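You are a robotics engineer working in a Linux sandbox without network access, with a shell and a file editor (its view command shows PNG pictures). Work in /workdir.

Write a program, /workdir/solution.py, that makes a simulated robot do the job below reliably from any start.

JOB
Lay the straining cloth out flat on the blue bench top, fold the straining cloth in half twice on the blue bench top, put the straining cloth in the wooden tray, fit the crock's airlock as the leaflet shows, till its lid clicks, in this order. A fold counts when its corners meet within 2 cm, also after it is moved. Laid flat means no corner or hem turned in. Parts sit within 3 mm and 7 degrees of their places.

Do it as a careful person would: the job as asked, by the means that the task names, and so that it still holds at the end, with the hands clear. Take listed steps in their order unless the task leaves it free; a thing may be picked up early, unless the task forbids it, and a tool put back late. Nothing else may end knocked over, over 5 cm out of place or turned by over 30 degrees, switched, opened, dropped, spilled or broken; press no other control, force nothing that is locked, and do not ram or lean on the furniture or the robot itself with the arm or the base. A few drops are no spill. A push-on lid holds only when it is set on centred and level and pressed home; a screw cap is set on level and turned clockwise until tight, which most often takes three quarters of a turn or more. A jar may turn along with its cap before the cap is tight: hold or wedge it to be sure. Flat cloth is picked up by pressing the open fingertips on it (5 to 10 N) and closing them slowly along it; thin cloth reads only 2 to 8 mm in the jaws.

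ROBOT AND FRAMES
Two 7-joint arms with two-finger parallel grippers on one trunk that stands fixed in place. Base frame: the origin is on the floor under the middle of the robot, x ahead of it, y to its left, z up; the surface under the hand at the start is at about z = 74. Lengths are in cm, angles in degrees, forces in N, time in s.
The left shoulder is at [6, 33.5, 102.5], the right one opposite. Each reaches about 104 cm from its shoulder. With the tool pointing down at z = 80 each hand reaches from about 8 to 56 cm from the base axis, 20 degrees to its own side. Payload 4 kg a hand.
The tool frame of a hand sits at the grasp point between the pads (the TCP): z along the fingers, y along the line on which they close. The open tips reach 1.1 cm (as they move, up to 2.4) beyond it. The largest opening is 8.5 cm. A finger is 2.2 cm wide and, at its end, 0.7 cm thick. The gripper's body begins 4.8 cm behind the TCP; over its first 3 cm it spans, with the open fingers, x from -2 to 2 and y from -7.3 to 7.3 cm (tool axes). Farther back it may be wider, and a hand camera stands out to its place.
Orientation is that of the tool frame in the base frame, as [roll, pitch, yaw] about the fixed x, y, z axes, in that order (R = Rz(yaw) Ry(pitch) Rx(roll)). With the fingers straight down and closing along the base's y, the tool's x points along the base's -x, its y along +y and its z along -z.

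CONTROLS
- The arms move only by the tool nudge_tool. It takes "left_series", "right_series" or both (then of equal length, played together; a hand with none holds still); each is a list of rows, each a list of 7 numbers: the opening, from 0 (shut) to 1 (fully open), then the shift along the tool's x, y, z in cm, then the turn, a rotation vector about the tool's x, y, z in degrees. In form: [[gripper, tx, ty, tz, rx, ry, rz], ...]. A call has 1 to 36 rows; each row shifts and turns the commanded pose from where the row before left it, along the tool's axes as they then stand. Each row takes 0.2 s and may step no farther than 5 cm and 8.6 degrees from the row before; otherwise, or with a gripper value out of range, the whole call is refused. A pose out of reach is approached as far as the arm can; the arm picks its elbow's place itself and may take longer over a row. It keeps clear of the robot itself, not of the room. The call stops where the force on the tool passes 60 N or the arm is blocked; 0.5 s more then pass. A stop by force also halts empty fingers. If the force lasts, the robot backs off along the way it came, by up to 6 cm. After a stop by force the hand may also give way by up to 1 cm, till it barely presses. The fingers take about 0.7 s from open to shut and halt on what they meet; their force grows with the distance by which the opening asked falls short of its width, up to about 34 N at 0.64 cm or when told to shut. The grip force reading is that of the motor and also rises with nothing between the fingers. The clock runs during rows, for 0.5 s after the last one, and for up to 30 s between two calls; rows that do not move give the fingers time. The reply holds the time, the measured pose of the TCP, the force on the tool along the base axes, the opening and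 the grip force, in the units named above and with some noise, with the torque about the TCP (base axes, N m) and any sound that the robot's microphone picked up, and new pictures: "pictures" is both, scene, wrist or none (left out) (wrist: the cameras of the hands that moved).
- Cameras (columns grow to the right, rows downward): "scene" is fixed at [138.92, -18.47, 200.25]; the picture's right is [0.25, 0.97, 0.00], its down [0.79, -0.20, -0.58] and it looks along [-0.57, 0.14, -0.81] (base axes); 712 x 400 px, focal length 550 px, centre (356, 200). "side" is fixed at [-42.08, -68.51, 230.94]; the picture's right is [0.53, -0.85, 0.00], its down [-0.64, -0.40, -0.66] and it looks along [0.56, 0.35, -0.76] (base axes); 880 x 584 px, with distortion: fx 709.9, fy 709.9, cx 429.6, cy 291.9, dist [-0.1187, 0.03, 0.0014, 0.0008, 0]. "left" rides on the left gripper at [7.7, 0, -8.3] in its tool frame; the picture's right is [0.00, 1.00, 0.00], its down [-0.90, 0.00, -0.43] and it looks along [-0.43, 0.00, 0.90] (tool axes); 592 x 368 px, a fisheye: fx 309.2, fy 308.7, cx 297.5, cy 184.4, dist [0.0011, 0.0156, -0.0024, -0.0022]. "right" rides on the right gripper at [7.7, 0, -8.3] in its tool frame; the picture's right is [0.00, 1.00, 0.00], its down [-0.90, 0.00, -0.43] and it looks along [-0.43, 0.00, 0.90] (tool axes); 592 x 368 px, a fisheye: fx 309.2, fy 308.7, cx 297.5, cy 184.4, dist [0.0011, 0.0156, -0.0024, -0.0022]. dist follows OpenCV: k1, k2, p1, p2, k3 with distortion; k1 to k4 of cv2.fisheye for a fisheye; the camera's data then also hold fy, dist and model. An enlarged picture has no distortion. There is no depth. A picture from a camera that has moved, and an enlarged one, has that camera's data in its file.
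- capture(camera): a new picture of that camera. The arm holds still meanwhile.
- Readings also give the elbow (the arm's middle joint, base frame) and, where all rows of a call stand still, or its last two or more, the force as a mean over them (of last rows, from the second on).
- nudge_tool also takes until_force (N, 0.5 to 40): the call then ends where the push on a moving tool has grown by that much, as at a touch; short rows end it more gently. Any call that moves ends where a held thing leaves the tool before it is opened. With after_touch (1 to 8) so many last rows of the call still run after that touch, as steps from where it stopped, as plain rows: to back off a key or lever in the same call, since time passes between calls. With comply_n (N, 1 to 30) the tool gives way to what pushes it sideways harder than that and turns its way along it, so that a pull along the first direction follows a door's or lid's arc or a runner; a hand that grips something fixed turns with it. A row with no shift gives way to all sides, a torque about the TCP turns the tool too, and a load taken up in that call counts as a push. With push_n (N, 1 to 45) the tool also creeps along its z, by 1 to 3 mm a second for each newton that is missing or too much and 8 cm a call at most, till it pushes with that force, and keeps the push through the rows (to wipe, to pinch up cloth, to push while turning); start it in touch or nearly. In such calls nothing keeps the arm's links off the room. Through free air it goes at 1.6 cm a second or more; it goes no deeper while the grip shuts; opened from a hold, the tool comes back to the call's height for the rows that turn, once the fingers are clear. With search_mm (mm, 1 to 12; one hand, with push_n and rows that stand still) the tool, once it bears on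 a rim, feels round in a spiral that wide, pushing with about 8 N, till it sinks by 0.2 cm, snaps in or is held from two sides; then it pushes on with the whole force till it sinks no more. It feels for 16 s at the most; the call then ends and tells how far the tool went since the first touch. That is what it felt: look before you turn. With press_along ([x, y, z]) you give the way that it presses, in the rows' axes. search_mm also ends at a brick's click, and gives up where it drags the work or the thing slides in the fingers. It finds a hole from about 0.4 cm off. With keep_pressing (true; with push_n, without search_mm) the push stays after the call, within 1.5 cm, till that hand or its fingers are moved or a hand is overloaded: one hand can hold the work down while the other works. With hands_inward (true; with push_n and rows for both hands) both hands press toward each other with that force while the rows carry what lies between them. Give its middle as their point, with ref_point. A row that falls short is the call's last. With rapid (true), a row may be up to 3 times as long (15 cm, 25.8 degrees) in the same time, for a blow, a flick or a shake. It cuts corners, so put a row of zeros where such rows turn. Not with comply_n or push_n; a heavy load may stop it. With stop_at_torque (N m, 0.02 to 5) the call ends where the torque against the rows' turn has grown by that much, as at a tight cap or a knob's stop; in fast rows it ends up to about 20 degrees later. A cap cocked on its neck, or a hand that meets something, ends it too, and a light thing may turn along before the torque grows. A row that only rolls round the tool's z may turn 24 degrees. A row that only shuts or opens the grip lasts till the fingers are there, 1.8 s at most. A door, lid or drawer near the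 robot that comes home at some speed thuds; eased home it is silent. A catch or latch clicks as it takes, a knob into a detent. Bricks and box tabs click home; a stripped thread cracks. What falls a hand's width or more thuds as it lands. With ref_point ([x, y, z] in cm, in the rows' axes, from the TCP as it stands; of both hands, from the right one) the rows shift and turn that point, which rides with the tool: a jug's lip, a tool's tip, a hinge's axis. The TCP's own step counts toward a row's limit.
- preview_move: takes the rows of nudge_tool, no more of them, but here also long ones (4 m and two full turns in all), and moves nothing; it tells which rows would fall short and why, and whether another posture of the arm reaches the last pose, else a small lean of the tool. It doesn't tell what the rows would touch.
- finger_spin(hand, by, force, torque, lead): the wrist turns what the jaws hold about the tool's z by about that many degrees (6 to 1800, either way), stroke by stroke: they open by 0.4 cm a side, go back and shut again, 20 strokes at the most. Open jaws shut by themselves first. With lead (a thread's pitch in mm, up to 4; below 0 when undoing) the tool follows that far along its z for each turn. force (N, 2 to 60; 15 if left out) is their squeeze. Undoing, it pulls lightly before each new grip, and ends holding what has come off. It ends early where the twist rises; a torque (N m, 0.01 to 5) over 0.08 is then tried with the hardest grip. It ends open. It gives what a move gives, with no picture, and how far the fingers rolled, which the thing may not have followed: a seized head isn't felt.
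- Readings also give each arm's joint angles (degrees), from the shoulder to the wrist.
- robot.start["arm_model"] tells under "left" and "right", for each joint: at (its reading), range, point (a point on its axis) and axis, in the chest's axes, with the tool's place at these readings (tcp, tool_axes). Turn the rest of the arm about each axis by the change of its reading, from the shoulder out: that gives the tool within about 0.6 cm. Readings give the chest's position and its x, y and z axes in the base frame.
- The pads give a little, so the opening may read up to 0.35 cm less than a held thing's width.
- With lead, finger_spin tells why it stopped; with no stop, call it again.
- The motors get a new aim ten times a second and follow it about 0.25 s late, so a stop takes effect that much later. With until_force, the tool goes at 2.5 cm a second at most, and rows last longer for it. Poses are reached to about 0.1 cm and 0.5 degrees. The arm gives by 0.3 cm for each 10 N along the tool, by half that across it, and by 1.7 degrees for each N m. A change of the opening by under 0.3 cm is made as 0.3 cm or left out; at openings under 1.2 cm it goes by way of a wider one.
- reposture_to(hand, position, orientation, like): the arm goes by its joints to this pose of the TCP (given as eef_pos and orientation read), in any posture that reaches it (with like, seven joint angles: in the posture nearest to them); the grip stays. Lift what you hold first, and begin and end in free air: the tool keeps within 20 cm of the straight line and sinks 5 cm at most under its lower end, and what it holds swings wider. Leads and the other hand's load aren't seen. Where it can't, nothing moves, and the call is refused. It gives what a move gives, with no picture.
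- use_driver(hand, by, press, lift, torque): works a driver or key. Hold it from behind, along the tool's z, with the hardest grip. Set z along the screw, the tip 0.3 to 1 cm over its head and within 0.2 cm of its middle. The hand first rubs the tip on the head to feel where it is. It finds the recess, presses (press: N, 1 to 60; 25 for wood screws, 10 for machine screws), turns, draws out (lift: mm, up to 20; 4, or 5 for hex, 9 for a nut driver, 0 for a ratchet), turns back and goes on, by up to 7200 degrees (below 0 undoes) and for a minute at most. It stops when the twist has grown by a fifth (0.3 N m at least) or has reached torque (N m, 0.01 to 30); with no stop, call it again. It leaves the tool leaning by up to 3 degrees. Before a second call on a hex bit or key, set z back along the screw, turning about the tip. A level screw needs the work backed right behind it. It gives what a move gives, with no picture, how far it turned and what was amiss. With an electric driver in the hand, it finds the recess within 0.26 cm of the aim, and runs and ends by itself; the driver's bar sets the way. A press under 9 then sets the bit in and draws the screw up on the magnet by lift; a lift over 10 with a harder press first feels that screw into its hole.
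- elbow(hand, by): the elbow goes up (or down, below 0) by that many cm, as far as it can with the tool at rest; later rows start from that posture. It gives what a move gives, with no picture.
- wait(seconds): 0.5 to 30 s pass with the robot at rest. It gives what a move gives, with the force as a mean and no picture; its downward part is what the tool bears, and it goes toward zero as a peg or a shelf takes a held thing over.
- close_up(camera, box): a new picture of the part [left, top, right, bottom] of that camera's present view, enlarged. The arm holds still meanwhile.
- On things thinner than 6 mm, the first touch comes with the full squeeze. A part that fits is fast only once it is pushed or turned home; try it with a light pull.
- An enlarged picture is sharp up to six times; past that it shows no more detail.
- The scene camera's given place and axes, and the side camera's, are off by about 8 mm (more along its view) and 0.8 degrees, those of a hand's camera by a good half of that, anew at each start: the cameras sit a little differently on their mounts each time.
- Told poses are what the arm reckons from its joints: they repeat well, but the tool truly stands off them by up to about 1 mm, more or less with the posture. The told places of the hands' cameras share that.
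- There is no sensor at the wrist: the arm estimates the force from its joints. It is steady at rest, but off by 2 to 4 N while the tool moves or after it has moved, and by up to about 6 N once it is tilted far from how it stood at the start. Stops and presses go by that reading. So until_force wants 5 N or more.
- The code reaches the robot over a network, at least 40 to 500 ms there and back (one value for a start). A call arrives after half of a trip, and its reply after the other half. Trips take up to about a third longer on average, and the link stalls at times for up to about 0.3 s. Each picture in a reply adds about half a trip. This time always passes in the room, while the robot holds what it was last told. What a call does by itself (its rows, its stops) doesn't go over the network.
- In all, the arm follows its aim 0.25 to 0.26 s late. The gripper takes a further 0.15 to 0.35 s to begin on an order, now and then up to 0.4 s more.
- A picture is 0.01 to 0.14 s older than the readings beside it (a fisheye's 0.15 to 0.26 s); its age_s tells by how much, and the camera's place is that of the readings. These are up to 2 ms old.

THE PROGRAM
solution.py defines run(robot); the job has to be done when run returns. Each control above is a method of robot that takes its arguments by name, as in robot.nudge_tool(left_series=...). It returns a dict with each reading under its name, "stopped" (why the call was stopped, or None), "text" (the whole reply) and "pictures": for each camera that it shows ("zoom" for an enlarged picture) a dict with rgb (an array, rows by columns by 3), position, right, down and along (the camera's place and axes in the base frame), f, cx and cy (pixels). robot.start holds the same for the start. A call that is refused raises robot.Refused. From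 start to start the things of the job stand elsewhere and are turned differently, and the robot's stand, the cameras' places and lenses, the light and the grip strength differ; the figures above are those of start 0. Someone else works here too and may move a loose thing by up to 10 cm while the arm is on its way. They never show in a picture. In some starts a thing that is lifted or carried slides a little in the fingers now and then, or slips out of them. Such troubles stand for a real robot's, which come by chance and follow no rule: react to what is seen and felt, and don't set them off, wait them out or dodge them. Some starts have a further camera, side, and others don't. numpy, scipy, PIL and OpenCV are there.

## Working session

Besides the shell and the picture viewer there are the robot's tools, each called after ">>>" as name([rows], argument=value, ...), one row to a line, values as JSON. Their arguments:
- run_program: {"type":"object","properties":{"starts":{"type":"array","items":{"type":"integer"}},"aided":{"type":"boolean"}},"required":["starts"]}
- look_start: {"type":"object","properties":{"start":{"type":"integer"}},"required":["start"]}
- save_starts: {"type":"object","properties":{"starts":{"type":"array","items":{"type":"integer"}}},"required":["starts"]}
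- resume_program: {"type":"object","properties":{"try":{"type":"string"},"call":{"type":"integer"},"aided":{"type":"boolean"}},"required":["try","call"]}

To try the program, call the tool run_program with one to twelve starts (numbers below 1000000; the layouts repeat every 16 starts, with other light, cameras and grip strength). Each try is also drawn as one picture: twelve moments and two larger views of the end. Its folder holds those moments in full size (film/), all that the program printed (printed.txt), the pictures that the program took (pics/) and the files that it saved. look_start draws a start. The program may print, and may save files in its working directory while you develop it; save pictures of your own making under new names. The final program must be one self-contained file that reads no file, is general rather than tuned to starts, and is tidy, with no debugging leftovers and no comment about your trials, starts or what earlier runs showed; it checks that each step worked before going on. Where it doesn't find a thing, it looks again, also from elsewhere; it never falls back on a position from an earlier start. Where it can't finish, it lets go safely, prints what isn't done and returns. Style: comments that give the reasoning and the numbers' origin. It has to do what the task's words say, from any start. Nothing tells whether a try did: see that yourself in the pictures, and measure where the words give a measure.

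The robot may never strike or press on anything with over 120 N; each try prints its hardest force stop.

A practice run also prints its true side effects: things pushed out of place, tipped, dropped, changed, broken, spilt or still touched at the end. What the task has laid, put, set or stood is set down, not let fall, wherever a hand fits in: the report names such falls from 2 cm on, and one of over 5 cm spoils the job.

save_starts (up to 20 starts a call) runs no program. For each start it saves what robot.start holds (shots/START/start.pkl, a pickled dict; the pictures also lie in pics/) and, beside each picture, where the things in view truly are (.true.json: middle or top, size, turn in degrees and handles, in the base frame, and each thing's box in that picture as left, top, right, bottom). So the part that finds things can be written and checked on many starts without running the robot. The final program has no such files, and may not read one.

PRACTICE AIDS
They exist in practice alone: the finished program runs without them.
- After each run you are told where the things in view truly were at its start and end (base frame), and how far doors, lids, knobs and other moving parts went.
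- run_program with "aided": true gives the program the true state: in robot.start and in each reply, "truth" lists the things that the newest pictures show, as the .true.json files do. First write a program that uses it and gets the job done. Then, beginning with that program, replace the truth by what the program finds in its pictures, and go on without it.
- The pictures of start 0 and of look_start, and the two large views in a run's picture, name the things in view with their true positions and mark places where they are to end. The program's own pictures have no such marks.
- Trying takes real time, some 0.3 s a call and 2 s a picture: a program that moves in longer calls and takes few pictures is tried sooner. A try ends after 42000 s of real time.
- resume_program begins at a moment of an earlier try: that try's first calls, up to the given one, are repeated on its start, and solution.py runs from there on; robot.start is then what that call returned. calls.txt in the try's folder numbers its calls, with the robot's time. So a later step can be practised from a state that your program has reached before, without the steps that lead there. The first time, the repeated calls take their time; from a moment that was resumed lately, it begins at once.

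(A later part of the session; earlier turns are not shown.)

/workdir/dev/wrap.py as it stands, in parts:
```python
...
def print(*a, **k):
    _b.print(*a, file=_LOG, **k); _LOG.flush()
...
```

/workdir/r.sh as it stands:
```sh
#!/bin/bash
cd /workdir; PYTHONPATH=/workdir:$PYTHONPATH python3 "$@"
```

```bash
cd /workdir; cat > t38.py <<'E'
import sys,glob,pickle,numpy as np
run=sys.argv[1]
for s in sys.argv[2:]:
    last={}
    for f in sorted(glob.glob('runs/%s_start%s/rec*.pkl'%(run,s))):
        r=pickle.load(open(f,'rb'))
        for n,t in r['truth'].items():
            if n in('straining cloth','wooden tray','wooden tray_top','blue bench top_top') or 'centre' not in t: continue
            c=np.array(t['centre'])
            if n in last and np.linalg.norm(c-last[n][0])>0.25 and c[2]<83: print(s,'#%d..%d'%(last[n][1],r['n']),r['where'],n,last[n][0],'->',c)
            last[n]=(c,r['n'])
E
python3 t38.py 022 2 7 12 9 14 5 4 51 1 6 15 8; grep -n "fold" runs/022_start15/log.txt | grep "^[0-9]*:  #" | cut -c1-250 | head -70
```

```text
2 #355..361 whole<see_things<fit red airlock lid [62.7 42.4 75.1] -> [58.8 48.4 75.1]
15 #19..29 peek<pinch_pass<lay_flat cider crock [64.2 12.6 81.6] -> [63.2 13.4 81.6]
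15 #356..363 whole<see_things<fit rubber bung [53.7 34.9 75.4] -> [54.5 30.4 75.4]
146:  #112 t247.9 take_corners<fold<fold_twice | l p[57.7, 6.8, 100.6] F[-1, 0, -1] g6.51/0 J[6, 34, 0, 82, -46, 67, 14] | r p[57.8, -53.4, 100.8] F[0, 0, 1] g6.51/0 J[-36, 54, 5, 41, -35, 110, 35]
147:  #113 t249.6 take_corners<fold<fold_twice | l p[54.7, -2.6, 96.9] F[-2, 2, -2] g6.51/0 J[2, 42, -11, 95, -72, 58, 40] | r p[54.6, -43.9, 97.0] F[1, 0, 1] g6.51/0 J[-39, 55, 0, 64, -46, 105, 45]
148:  #114 t251.3 take_corners<fold<fold_twice | l p[45.7, -2.5, 93.8] F[0, 2, -4] g6.51/0 J[-2, 43, -17, 115, -86, 55, 64] | r p[45.7, -44.0, 93.8] F[0, 1, 0] g6.51/0 J[-46, 54, -1, 81, -42, 102, 59]
149:  #115 t253.1 take_corners<fold<fold_twice | l p[37.8, -3.1, 88.7] F[0, 0, -1] g6.51/0 J[0, 48, -18, 128, -98, 54, 87] | r p[37.7, -43.6, 88.8] F[0, 1, 0] g6.51/0 J[-49, 55, 2, 93, -36, 95, 72]
150:  #116 t254.8 take_corners<fold<fold_twice | l p[34.5, -3.6, 82.8] F[0, 0, -2] g6.51/0 J[2, 59, -16, 130, -104, 56, 102] | r p[34.4, -43.0, 82.8] F[1, 0, 1] g6.51/0 J[-51, 61, 2, 96, -32, 89, 79]
151:  #117 t256.2 take_corners<fold<fold_twice | l p[34.2, -3.6, 74.3] F[-1, 1, -2] g6.51/0 J[6, 76, -14, 133, -123, 68, 125] | r p[34.3, -43.0, 74.4] F[1, 0, -1] g6.51/0 J[-56, 70, 2, 98, -39, 78, 84]
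152:  #118 t257.1 take_corners<fold<fold_twice | l p[34.3, -3.6, 74.2] F[-1, 0, -1] g6.51/0 J[6, 76, -14, 133, -123, 68, 124]
153:  #119 t258.0 take_corners<fold<fold_twice | l p[34.6, -3.7, 74.5] F[0, 1, -3] g6.51/0 J[6, 76, -14, 132, -122, 67, 123]
154:  #120 capture wrists<take_corners<fold
155:  #121 capture wrists<take_corners<fold
157:  #122 t262.9 take_corners<fold<fold_twice | l p[35.6, -6.7, 75.1] F[-2, 0, -2] g0.15/28 J[9, 74, -17, 130, -126, 64, 120] | r p[35.3, -40.0, 75.0] F[1, 2, 0] g0.15/29 J[-54, 69, 1, 103, -41, 75, 85]
158:  #123 capture wrists<take_corners<fold
159:  #124 capture wrists<take_corners<fold
161:  #125 close_up peek<take_corners<fold
163:  #126 t265.4 fold<fold_twice<put_cloth_away | l p[33.3, -7.1, 76.2] F[-2, 1, -2] g0.15/28 J[10, 72, -17, 131, -124, 64, 120] | r p[32.9, -39.7, 76.0] F[2, 0, -1] g0.15/28 J[-54, 67, 2, 105, -38, 75, 86]
164:  #127 close_up peek<fold<fold_twice
166:  #128 t267.6 fold<fold_twice<put_cloth_away | l p[35.1, -7.1, 80.5] F[-1, 2, -4] g0.15/28 J[2, 66, -25, 130, -120, 52, 90] | r p[34.9, -39.7, 80.4] F[1, 0, 0] g0.15/28 J[-47, 62, 7, 104, -41, 83, 60]
167:  #129 t269.2 lift_elbow<fold<fold_twice | l p[35.1, -7.0, 80.5] F[-2, 1, -2] g0.15/29 J[17, 62, -7, 131, -118, 68, 80] | left hand out of reach, approached as far as the arm can: row 1
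168:  #130 t270.9 fold<fold_twice<put_cloth_away | l p[39.0, -7.0, 86.7] F[0, 2, -1] g0.15/28 J[10, 51, -12, 126, -107, 58, 39] | r p[38.7, -39.7, 86.7] F[1, 1, -1] g0.15/29 J[-39, 55, 13, 100, -45, 94, 31]
169:  #131 t272.8 fold<fold_twice<put_cloth_away | l p[45.7, -6.9, 91.6] F[-1, 0, -3] g0.15/29 J[6, 46, -13, 113, -93, 55, -7] | r p[45.4, -39.6, 91.6] F[0, 1, -1] g0.15/29 J[-32, 54, 17, 89, -51, 104, -4]
170:  #132 t274.6 fold<fold_twice<put_cloth_away | l p[52.2, -7.0, 93.8] F[-1, -1, -1] g0.15/28 J[12, 43, -7, 96, -75, 55, -58] | r p[52.1, -39.4, 93.9] F[-2, 3, 0] g0.15/28 J[-23, 52, 23, 78, -55, 105, -39]
171:  #133 t276.2 fold<fold_twice<put_cloth_away | l p[58.9, -7.3, 90.5] F[0, -3, -2] g0.15/28 J[20, 49, 4, 78, -62, 59, -100] | r p[58.8, -39.2, 90.6] F[-2, 4, -1] g0.15/28 J[-15, 57, 30, 66, -58, 102, -71]
172:  #134 capture wrists<fold<fold_twice
173:  #135 capture wrists<fold<fold_twice
175:  #136 t278.9 fold<fold_twice<put_cloth_away | l p[64.8, -7.6, 84.9] F[-2, -1, -1] g0.15/28 J[26, 60, 14, 58, -55, 65, -137] | r p[64.8, -38.8, 84.9] F[-1, 2, 0] g0.15/28 J[-9, 63, 35, 56, -60, 96, -101]
176:  #137 capture whole<fold<fold_twice
178:  #138 capture whole<fold<fold_twice
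180:  #139 t282.0 fold<fold_twice<put_cloth_away | l p[71.1, -7.7, 78.2] F[0, -4, 0] g0.15/28 J[31, 70, 24, 42, -49, 63, -158] | r p[71.2, -38.0, 78.0] F[0, 4, 0] g0.15/28 J[-2, 71, 41, 46, -60, 87, -120]
181:  #140 t282.9 fold<fold_twice<put_cloth_away | l p[71.1, -7.7, 78.2] F[0, -3, 0] g0.15/28 J[31, 70, 24, 42, -49, 63, -158]
182:  #141 t283.9 fold<fold_twice<put_cloth_away | l p[71.0, -7.4, 78.0] F[-2, -4, 0] g0.15/29 J[31, 69, 24, 44, -49, 61, -157]
183:  #142 t284.9 fold<fold_twice<put_cloth_away | r p[71.4, -38.1, 78.0] F[-1, 6, 1] g0.15/28 J[-3, 72, 41, 45, -60, 88, -120]
184:  #143 close_up peek<let_go_of_faces<fold
186:  #144 t290.0 let_go_of_faces<fold<fold_twice | l p[71.1, -3.5, 82.1] F[-1, 1, 0] g1.96/0 J[29, 64, 24, 48, -48, 64, -154] | r p[71.3, -42.1, 82.0] F[-1, -1, -1] g1.96/0 J[-7, 70, 41, 39, -58, 93, -122]
187:  #145 close_up peek<let_go_of_faces<fold
189:  #146 t292.4 let_go_of_faces<fold<fold_twice | l p[71.1, -1.5, 92.0] F[0, 1, -2] g1.96/0 J[28, 56, 25, 47, -45, 71, -156] | r p[71.0, -44.0, 92.0] F[-2, -1, 0] g1.96/0 J[-8, 61, 43, 42, -58, 95, -119]
190:  #147 t297.4 rest<let_go_of_faces<fold | l p[48.9, 31.2, 102.0] F[-2, 1, 0] g8.51/0 J[8, 18, 7, 90, -2, 72, 0] | r p[48.9, -31.4, 101.9] F[0, -1, 0] g8.51/0 J[20, 19, 25, 91, -8, 73, 6]
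191:  #148 t301.4 see_cloth<see<fold | l p[48.9, 31.2, 102.0] F[-1, 2, 1] g8.51/0 J[8, 18, 7, 90, -2, 72, 0] | r p[56.1, -38.4, 115.2] F[1, -1, -1] g8.51/0 J[-18, 32, 7, 49, -28, 108, 107]
320:  #242 t524.6 take_corners<fold<fold_twice | l p[57.9, 6.2, 100.6] F[0, 2, -1] g6.51/0 J[10, 35, 6, 80, -49, 70, 14] | r p[57.9, -53.4, 101.1] F[0, 0, 0] g6.51/0 J[-31, 54, 20, 40, -45, 113, 38]
321:  #243 t526.4 take_corners<fold<fold_twice | l p[54.9, -3.2, 97.0] F[-1, 2, -1] g6.51/0 J[6, 42, -7, 95, -74, 60, 40] | r p[54.9, -44.1, 97.2] F[1, 0, 0] g6.51/0 J[-35, 55, 8, 63, -51, 109, 48]
322:  #244 t528.5 take_corners<fold<fold_twice | l p[45.9, -3.1, 93.8] F[-1, 1, -3] g6.51/0 J[3, 42, -11, 114, -87, 59, 63] | r p[45.9, -44.2, 94.1] F[0, 0, -1] g6.51/0 J[-40, 53, 8, 81, -46, 105, 62]
323:  #245 t530.3 take_corners<fold<fold_twice | l p[37.9, -3.7, 88.8] F[0, 4, -1] g6.51/0 J[4, 47, -12, 127, -98, 58, 84] | r p[38.0, -43.8, 89.0] F[0, 0, 1] g6.51/0 J[-44, 54, 10, 93, -39, 99, 76]
324:  #246 t532.1 take_corners<fold<fold_twice | l p[34.6, -4.1, 82.8] F[0, 1, -2] g6.51/0 J[7, 58, -11, 130, -104, 60, 99] | r p[34.6, -43.3, 83.0] F[2, 0, 0] g6.51/0 J[-46, 60, 10, 96, -36, 92, 82]
325:  #247 t533.5 take_corners<fold<fold_twice | l p[34.5, -4.1, 74.4] F[-2, 1, 0] g6.51/0 J[10, 75, -10, 132, -123, 71, 120] | r p[34.6, -43.3, 74.6] F[0, 2, 0] g6.51/0 J[-51, 70, 10, 98, -44, 83, 88]
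326:  #248 capture wrists<take_corners<fold
327:  #249 capture wrists<take_corners<fold
329:  #250 t538.3 take_corners<fold<fold_twice | l p[35.4, -7.2, 75.0] F[-2, 0, -2] g0.15/28 J[13, 73, -13, 130, -126, 68, 117] | r p[35.6, -40.4, 75.2] F[2, 2, 0] g0.20/28 J[-48, 69, 9, 102, -46, 80, 89]
330:  #251 capture wrists<take_corners<fold
331:  #252 capture wrists<take_corners<fold
333:  #253 close_up peek<take_corners<fold
335:  #254 t541.0 fold<fold_twice<put_cloth_away | l p[33.1, -7.5, 76.0] F[-1, 1, -3] g0.15/28 J[14, 72, -13, 131, -125, 68, 118] | r p[33.1, -40.0, 76.3] F[2, 1, 1] g0.20/28 J[-48, 67, 10, 104, -43, 80, 91]
336:  #255 close_up peek<fold<fold_twice
338:  #256 t543.2 fold<fold_twice<put_cloth_away | l p[35.1, -7.5, 80.4] F[0, 0, -2] g0.15/28 J[7, 64, -20, 130, -120, 56, 87] | r p[35.2, -40.0, 80.6] F[2, 0, -1] g0.15/29 J[-42, 62, 15, 104, -45, 88, 64]
339:  #257 t544.6 lift_elbow<fold<fold_twice | l p[35.0, -7.5, 80.4] F[0, 0, -3] g0.15/29 J[16, 62, -9, 130, -119, 66, 81] | left hand out of reach, approached as far as the arm can: row 1
340:  #258 t546.4 fold<fold_twice<put_cloth_away | l p[38.9, -7.5, 86.6] F[-1, 1, -3] g0.15/28 J[9, 52, -14, 125, -108, 56, 40] | r p[38.9, -40.0, 86.9] F[0, 1, -1] g0.15/28 J[-34, 56, 21, 100, -48, 98, 34]
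341:  #259 t548.1 fold<fold_twice<put_cloth_away | l p[45.6, -7.4, 91.5] F[-1, 3, -1] g0.15/28 J[5, 46, -16, 113, -92, 53, -7] | r p[45.7, -40.0, 91.8] F[0, 2, 0] g0.15/28 J[-31, 54, 18, 88, -51, 104, -5]
342:  #260 t550.0 fold<fold_twice<put_cloth_away | l p[52.2, -7.6, 93.7] F[-2, -2, -4] g0.15/28 J[11, 43, -9, 96, -74, 53, -59] | r p[52.5, -39.9, 94.2] F[0, 2, 1] g0.15/28 J[-25, 52, 20, 77, -54, 104, -41]
343:  #261 t551.7 fold<fold_twice<put_cloth_away | l p[59.0, -7.8, 90.4] F[-1, -1, 0] g0.15/28 J[19, 49, 2, 78, -61, 57, -101] | r p[59.2, -39.7, 90.8] F[-1, 3, -1] g0.15/28 J[-17, 56, 26, 65, -56, 101, -73]
344:  #262 capture wrists<fold<fold_twice
345:  #263 capture wrists<fold<fold_twice
347:  #264 t554.5 fold<fold_twice<put_cloth_away | l p[64.8, -8.2, 84.8] F[-1, -4, -4] g0.15/28 J[26, 60, 13, 58, -54, 64, -139] | r p[65.1, -39.4, 85.1] F[0, 4, 2] g0.15/29 J[-11, 63, 32, 54, -57, 95, -103]
348:  #265 capture whole<fold<fold_twice
350:  #266 capture whole<fold<fold_twice
352:  #267 t557.5 fold<fold_twice<put_cloth_away | l p[70.9, -8.9, 78.0] F[-2, -3, 0] g0.15/28 J[33, 69, 23, 44, -48, 59, -158] | r p[71.6, -39.2, 78.1] F[2, 3, 1] g0.15/28 J[-5, 71, 36, 42, -56, 87, -121]
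353:  #268 close_up peek<let_go_of_faces<fold
355:  #269 t561.4 let_go_of_faces<fold<fold_twice | l p[71.0, -5.2, 81.9] F[-1, 2, -1] g1.96/0 J[31, 64, 23, 49, -47, 61, -155] | r p[71.7, -43.0, 82.2] F[0, 0, -1] g1.96/0 J[-10, 70, 36, 36, -54, 93, -123]
356:  #270 close_up peek<let_go_of_faces<fold
358:  #271 t563.9 let_go_of_faces<fold<fold_twice | l p[71.0, -3.3, 92.0] F[-2, 2, -1] g1.96/0 J[29, 57, 25, 44, -44, 71, -160] | r p[71.3, -44.7, 92.1] F[0, 1, 0] g1.96/0 J[-9, 58, 36, 44, -52, 91, -118]
359:  #272 t568.9 rest<let_go_of_faces<fold | l p[48.9, 31.0, 102.0] F[-2, 0, -1] g8.51/0 J[6, 18, 5, 90, -2, 72, -1] | r p[48.9, -30.8, 102.0] F[0, 0, 0] g8.51/0 J[16, 18, 18, 90, -6, 72, 3]
360:  #273 t573.0 see_cloth<see<fold | l p[48.9, 31.0, 101.9] F[-2, 1, -4] g8.51/0 J[6, 18, 5, 90, -1, 72, -1] | r p[56.2, -39.2, 115.3] F[-1, 0, 0] g8.51/0 J[-21, 32, 0, 48, -25, 108, 106]
```

View /workdir/runs/022_start15/film.png

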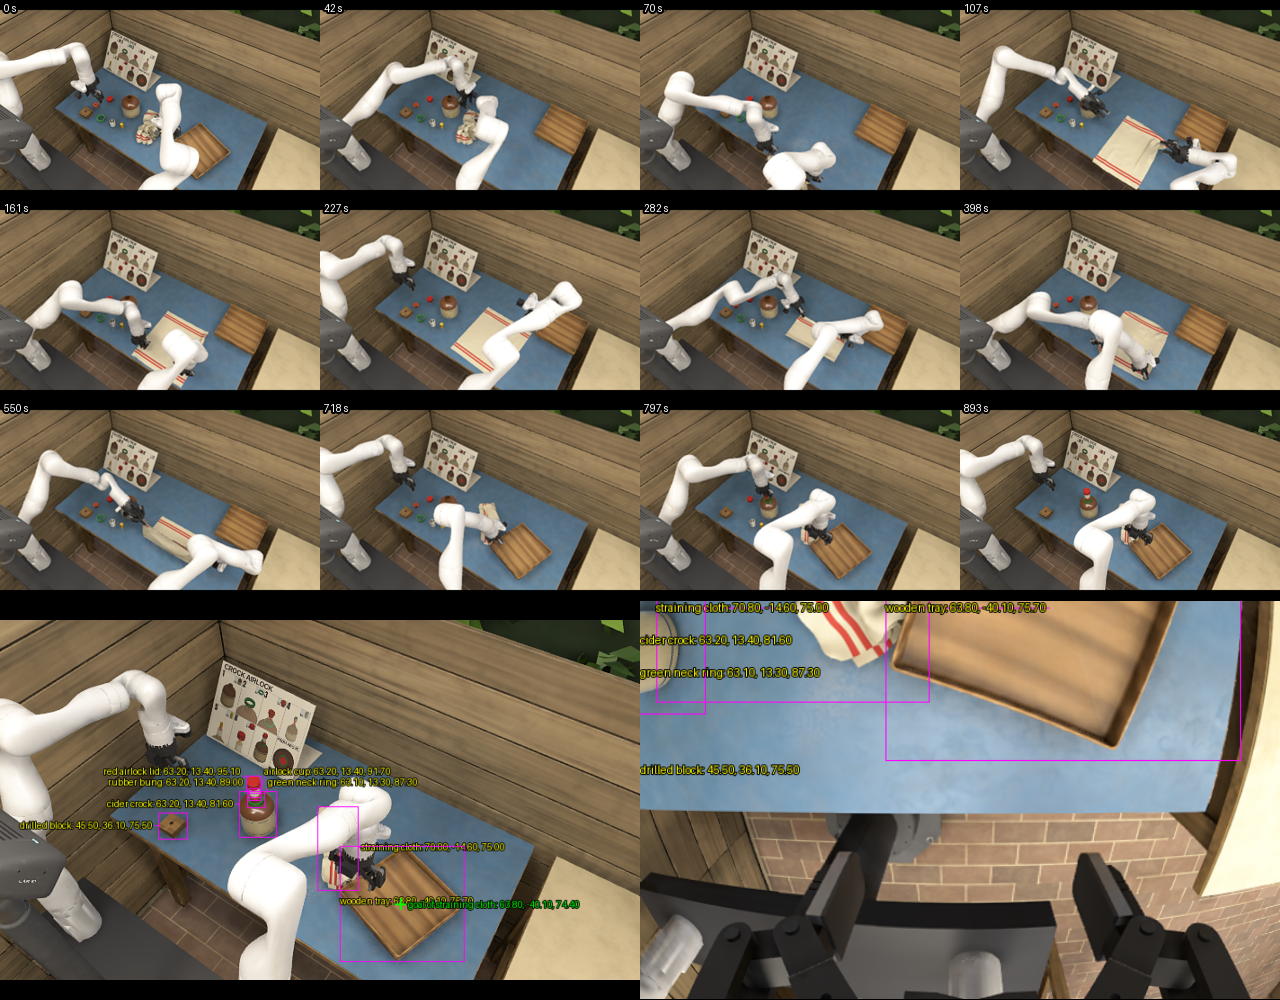

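```bash
cd /workdir; cat t28.py; for s in 12 14; do grep -nE "^  #[0-9]+ (capture|close_up)" runs/022_start$s/log.txt | tail -62 | head -42 | cut -d: -f2 | tr '\n' ';'; echo; done; cat src/f_cloth_see.py
```

```text
# t28.py RUN cols W start:n[:kind] ...  -> montage of recorded pictures (true corners marked)
from dv import *
run,cols,W=sys.argv[1],int(sys.argv[2]),int(sys.argv[3]); ims=[];labs=[]
for a in sys.argv[4:]:
    s,n,*o=a.split(':'); s,n=int(s),int(n); n=min(m for m in range(n,n+30) if os.path.exists('runs/%s_start%d/rec%03d.pkl'%(run,s,m))); r=rec(run,s,n); k,d=next(iter(r['pictures'].items())); im=np.ascontiguousarray(d['rgb'][...,::-1])
    t=r['truth'].get('straining cloth')
    if o and o[0]=='p':
        pic=pic_of(run,s,r,'right'); R=float(o[1]) if len(o)>1 else 22; P=Plan(pic,t['centre'],R,TOP+0.4,W/2/R); im=P.rgb.copy()
        for c in t['own_corners']:
            q=pic.on_level(np.array(c),TOP+0.4); cv2.circle(im,tuple(((q-P.origin)*W/2/R).astype(int)[::-1].tolist()),2,(0,255,0),-1)
        im=show(im)
    f=W/max(im.shape[:2]); ims.append(cv2.resize(im,None,fx=f,fy=f,interpolation=cv2.INTER_AREA if f<1 else cv2.INTER_CUBIC)); labs.append('%d:%d %s'%(s,n,r['where'][:28]))
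mont(ims,cols,'v/a.png',1.0,labs)
  #176 capture peek<slide<quarter_turn;  #180 close_up enlarged<see_cloth<see;  #185 capture peek<slide<slide_near_side;  #187 close_up enlarged<see_cloth<see;  #197 capture wrists<take_corners<fold;  #198 capture wrists<take_corners<fold;  #201 capture wrists<take_corners<fold;  #202 capture wrists<take_corners<fold;  #203 close_up peek<take_corners<fold;  #205 close_up peek<fold<fold_twice;  #212 capture wrists<fold<fold_twice;  #213 capture wrists<fold<fold_twice;  #215 capture whole<fold<fold_twice;  #217 close_up peek<let_go_of_faces<fold;  #219 close_up peek<let_go_of_faces<fold;  #221 close_up peek<let_go_of_faces<fold;  #225 close_up enlarged<see_cloth<see;  #230 capture peek<slide<quarter_turn;  #232 close_up enlarged<see_cloth<see_front;  #237 capture peek<slide<slide_near_side;  #239 close_up enlarged<see_cloth<see_front;  #241 capture whole<see_tray<move_tray;  #248 capture whole<see_tray<move_tray;  #256 capture wrists<take_corners<put_in_tray;  #257 capture wrists<take_corners<put_in_tray;  #259 capture wrists<take_corners<put_in_tray;  #260 capture wrists<take_corners<put_in_tray;  #261 close_up peek<take_corners<put_in_tray;  #268 close_up peek<draw_by_faces<put_in_tray;  #270 close_up peek<let_go_of_faces<put_in_tray;  #272 close_up peek<let_go_of_faces<put_in_tray;  #274 close_up peek<let_go_of_faces<put_in_tray;  #279 capture whole<see_tray<see_cloth_in_tray;  #280 close_up enlarged<see_cloth_in_tray<check_in_tray;  #285 close_up peek<pat<put_in_tray;  #287 capture peek<pat<put_in_tray;  #292 close_up peek<pat<put_in_tray;  #294 capture peek<pat<put_in_tray;  #298 capture whole<see_tray<move_tray;  #305 capture whole<see_tray<move_tray;  #308 capture whole<see_things<fit;  #310 capture whole<see_things<fit;
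  #182 close_up enlarged<see_cloth<see;  #187 capture peek<slide<slide_near_side;  #189 close_up enlarged<see_cloth<see;  #198 capture wrists<take_corners<fold;  #199 capture wrists<take_corners<fold;  #202 capture wrists<take_corners<fold;  #203 capture wrists<take_corners<fold;  #204 close_up peek<take_corners<fold;  #206 close_up peek<fold<fold_twice;  #213 capture wrists<fold<fold_twice;  #214 capture wrists<fold<fold_twice;  #216 capture whole<fold<fold_twice;  #219 close_up peek<let_go_of_faces<fold;  #221 close_up peek<let_go_of_faces<fold;  #223 close_up peek<let_go_of_faces<fold;  #227 close_up enlarged<see_cloth<see;  #232 capture peek<slide<quarter_turn;  #234 close_up enlarged<see_cloth<see_front;  #239 capture peek<slide<slide_near_side;  #241 close_up enlarged<see_cloth<see_front;  #243 capture whole<see_tray<move_tray;  #250 capture whole<see_tray<move_tray;  #259 capture wrists<take_corners<put_in_tray;  #260 capture wrists<take_corners<put_in_tray;  #262 capture wrists<take_corners<put_in_tray;  #263 capture wrists<take_corners<put_in_tray;  #264 close_up peek<take_corners<put_in_tray;  #271 close_up peek<draw_by_faces<put_in_tray;  #273 close_up peek<let_go_of_faces<put_in_tray;  #275 close_up peek<let_go_of_faces<put_in_tray;  #277 close_up peek<let_go_of_faces<put_in_tray;  #282 capture whole<see_tray<see_cloth_in_tray;  #283 close_up enlarged<see_cloth_in_tray<check_in_tray;  #289 close_up peek<pat<put_in_tray;  #291 capture peek<pat<put_in_tray;  #298 close_up peek<pat<put_in_tray;  #300 capture peek<pat<put_in_tray;  #304 capture whole<see_tray<move_tray;  #311 capture whole<see_tray<move_tray;  #314 capture whole<see_things<fit;  #316 capture whole<see_things<fit;  #319 close_up enlarged<locate<reach_standing;
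# ------------------------------------------------------------------------------------------ seeing the cloth

WIDTH, LENGTH = 34.4, 39.0              # along the hems and between them
STRIPE = 3.9                            # from a hem to the middle of its pair of stripes
WHOLE = [(LENGTH, WIDTH), (WIDTH, LENGTH)]

# Corners go near left, near right, far right, far left. size is (depth, width), as it should be. The tips are
# where the cloth comes nearest to the corners, the gaps how near, and spill how far it sticks out of the rectangle.
Outline = namedtuple('Outline', 'corners angle size tips gaps spill')


def sides_of(outline):
    """Lengths of the near, right, far and left side."""
    return distance(outline.corners, np.roll(outline.corners, -1, 0))


def cloth_mask(plan, allowed):
    """The largest patch of cream with red stripes, out to the sharpest edge round it."""
    allowed = allowed & plan.seen
    stripes = plan.coloured((30, 70), 0.3) & allowed
    burnt = plan.rgb[..., :2].min(2) > 243              # in a bright picture the cream turns white
    pale = (plan.warm > 0.05) & (plan.strength < 0.42) & (abs(plan.red) < 0.16) & (plan.light > -0.7) | burnt
    patches = plan.morph(pale & allowed | stripes, cv2.MORPH_CLOSE, 0.3)
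    patches = plan.morph(patches, cv2.MORPH_OPEN, 0.4)          # without the joints of the floor
    core = largest(plan.morph(ndi.binary_fill_holes(patches), cv2.MORPH_OPEN, 1.0))
    if (core & pale).sum() < 50 * plan.density ** 2:
        return None
    # Glare turns the blue top grey, so only what is nearly as warm as the cloth, or clearly blue, is sure.
    cream, zone = np.percentile(plan.warm[core & pale], 60), plan.morph(core, cv2.MORPH_DILATE, 1.6)
    markers = np.zeros(core.shape, np.int32)
    wood = plan.morph(plan.coloured((5, 28), 0.45), cv2.MORPH_OPEN, 0.5)
    markers[(plan.warm < cream - 0.28) | wood | ~allowed | ~zone] = 1
    sure = pale & (plan.warm > cream - 0.09) | burnt | stripes
    markers[plan.morph(sure & patches & zone, cv2.MORPH_ERODE, 0.1)] = 2
    grown = cv2.watershed(np.ascontiguousarray(plan.rgb), markers) == 2
    return ndi.binary_fill_holes(largest(plan.morph(grown, cv2.MORPH_OPEN, 0.2)))


def corner_near(picture, guess, *sides):
    """The place near guess from which two edges of the cloth run along sides. Where none shows, guess itself."""
    plan, places, steps = Plan(picture, guess, 7, TOP + 0.2), guess + grid(2.5, 0.1), []
    cream = np.clip((plan.warm + 0.28) / 0.5, 0, 1)     # 0 on the blue top
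    for along, inward in (sides, sides[::-1]):
        line = places[:, None] + np.outer(np.arange(0.3, 2.8, 0.3), along)
        step = plan.at(cream, line + 0.2 * inward) - plan.at(cream, line - 0.2 * inward)
        steps.append((step * plan.at(plan.seen, line)).mean(1))
    best = np.argmax(sum(steps))
    return places[best] if min(step[best] for step in steps) > 0.2 else guess


class Cloth:
    """The cloth as one picture shows it."""

    def __init__(self, plan, mask):
        self.plan, self.mask = plan, mask
        self.open = mask.sum() / plan.density ** 2 / (WIDTH * LENGTH)
        self.centre = plan.points[mask].mean(0)
        self.rim = plan.rim(mask)
        red = plan.coloured((30, 70), 0.3) & plan.morph(mask, cv2.MORPH_ERODE, 0.2)
        self.stripes = plan.points[::2, ::2][red[::2, ::2]]

    def outline(self, sizes):
        """The rectangle of one of the sizes that most of the rim and the stripes agree with.

        The far side counts for less: it is the one that was held last, and may be turned in.
        """
        line, best = np.arange(-60, 60, 0.1), None

        def tally(places, blur):
            return ndi.gaussian_filter1d(np.histogram(places, np.r_[line, 60])[0].astype(float), blur * 10)

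        for angle in np.arange(-45, 45, 0.5):
            rim, stripes = (spun(points - self.centre, -angle) for points in (self.rim, self.stripes))
            rims, reds = [tally(each, 0.4) for each in rim.T], [tally(each, 0.9) for each in stripes.T]
            for size in sizes:
                score, middle = 0, []
                for span, edges, red, trust in zip(size, rims, reds, (0.5, 1)):
                    def at(values, offset):
                        return np.interp(line + offset, line, values)

                    below = np.cumsum(edges)
                    outside = at(below, -span / 2 - 1) + below[-1] - at(below, span / 2 + 1)
                    votes = at(edges, -span / 2) + trust * at(edges, span / 2) - 0.08 * outside
                    if span == LENGTH:
                        votes += at(red, STRIPE - span / 2) + at(red, span / 2 - STRIPE)
                    score += votes.max()
                    middle.append(line[votes.argmax()] + 0.05)
                if best is None or score > best[0]:
                    best = (score, angle, np.array(size), np.array(middle))
        _, angle, size, middle = best
        rim = spun(self.rim - self.centre, -angle) - middle
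        corners = np.array([self.corner(size / 2 - rim * signs, size) * -signs + size / 2 * signs
                            for signs in np.array([(-1, 1), (-1, -1), (1, -1), (1, 1)])])
        corners = self.centre + spun(corners + middle, angle)
        tips = self.rim[distance(self.rim[:, None], corners).argmin(0)]
        return Outline(corners, angle, size, tips, distance(tips, corners), (abs(rim) - size / 2).max())

    def front(self, depth):
        """An outline from the near side alone, which holds even where another side is turned in."""
        def straight_part(angle):
            x = spun(self.rim, -angle)[:, 0]
            lines = x.min() + np.arange(0, 3, 0.1)
            votes = np.exp(-((x[:, None] - lines) / 0.5) ** 2).sum(0)
            return votes.max(), angle, lines[votes.argmax()]

        _, angle, line = max(map(straight_part, np.arange(-30, 30, 0.5)))
        x, y = spun(self.rim, -angle).T
        strip, near = y[abs(x - line - 1.75) < 1.25], []
        for end, inward in ((strip.max(), -1), (strip.min(), 1)):
            beside = x[(abs(y - end - 4 * inward) < 2) & (x < line + 2.5)]
            near.append((np.median(beside) if len(beside) else line, end))
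        corners = spun(np.r_[near, np.array(near[::-1]) + (depth, 0)], angle)
        tips = self.rim[distance(self.rim[:, None], corners).argmin(0)]
        return Outline(corners, angle, np.array([depth, np.ptp(strip)]), tips, distance(tips, corners), 0.0)

    @staticmethod
    def corner(rim, size):
        """Where the two sides meet, with the rim given from the rectangle's corner inward. Cloth shears a little."""
        corner = np.zeros(2)
        for axis in (0, 1):
            along, off = rim[:, 1 - axis], rim[:, axis]
            near = (along > 2.5) & (along < min(14, size[1 - axis] - 2.5)) & (abs(off) < 2)
            if near.sum() > 70:
                line = np.polyfit(along[near], off[near], 1)
                if abs(line[0]) < 0.15 and np.std(off[near] - np.polyval(line, along[near])) < 0.2:
                    corner[axis] = line[1]
        return corner

    def hem_ends(self):
        """Both ends of the longest run of stripes that shows, left one first, with the way it runs there."""
        if len(self.stripes) < 20:
            return None
        tree = linkage(self.stripes, 'single')
        runs = fcluster(tree, max(4.5, tree[-1, 2] - 0.01), 'distance')     # two hems at most; folds hide a few cm
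        found = []
        for run in set(runs):
            points = self.stripes[runs == run]
            apart = distance(points[:, None], points[None])
            ends = [(points[apart[end] < 2.5].mean(0), unit(points[end] - points[apart[end] < 6].mean(0)))
                    for end in np.unravel_index(apart.argmax(), apart.shape)]
            found.append((apart.max(), sorted(ends, key=lambda end: -end[0][1])))
        length, ends = max(found, key=lambda each: each[0])
        return ends if length > 10 else None
```

```bash
cd /workdir; ./r.sh t28.py 022 4 420 12:221 12:225:p:13 12:232:p:13 12:256 12:259 12:261 12:268 12:270 12:272 12:274 12:280:p:14 12:285 && cp v/a.png v/a12.png;  ./r.sh t28.py 022 4 420 14:223 14:227:p:13 14:234:p:13 14:259 14:262 14:264 14:271 14:273 14:275 14:277 14:283:p:14 14:289
```

```text
(no output)
```

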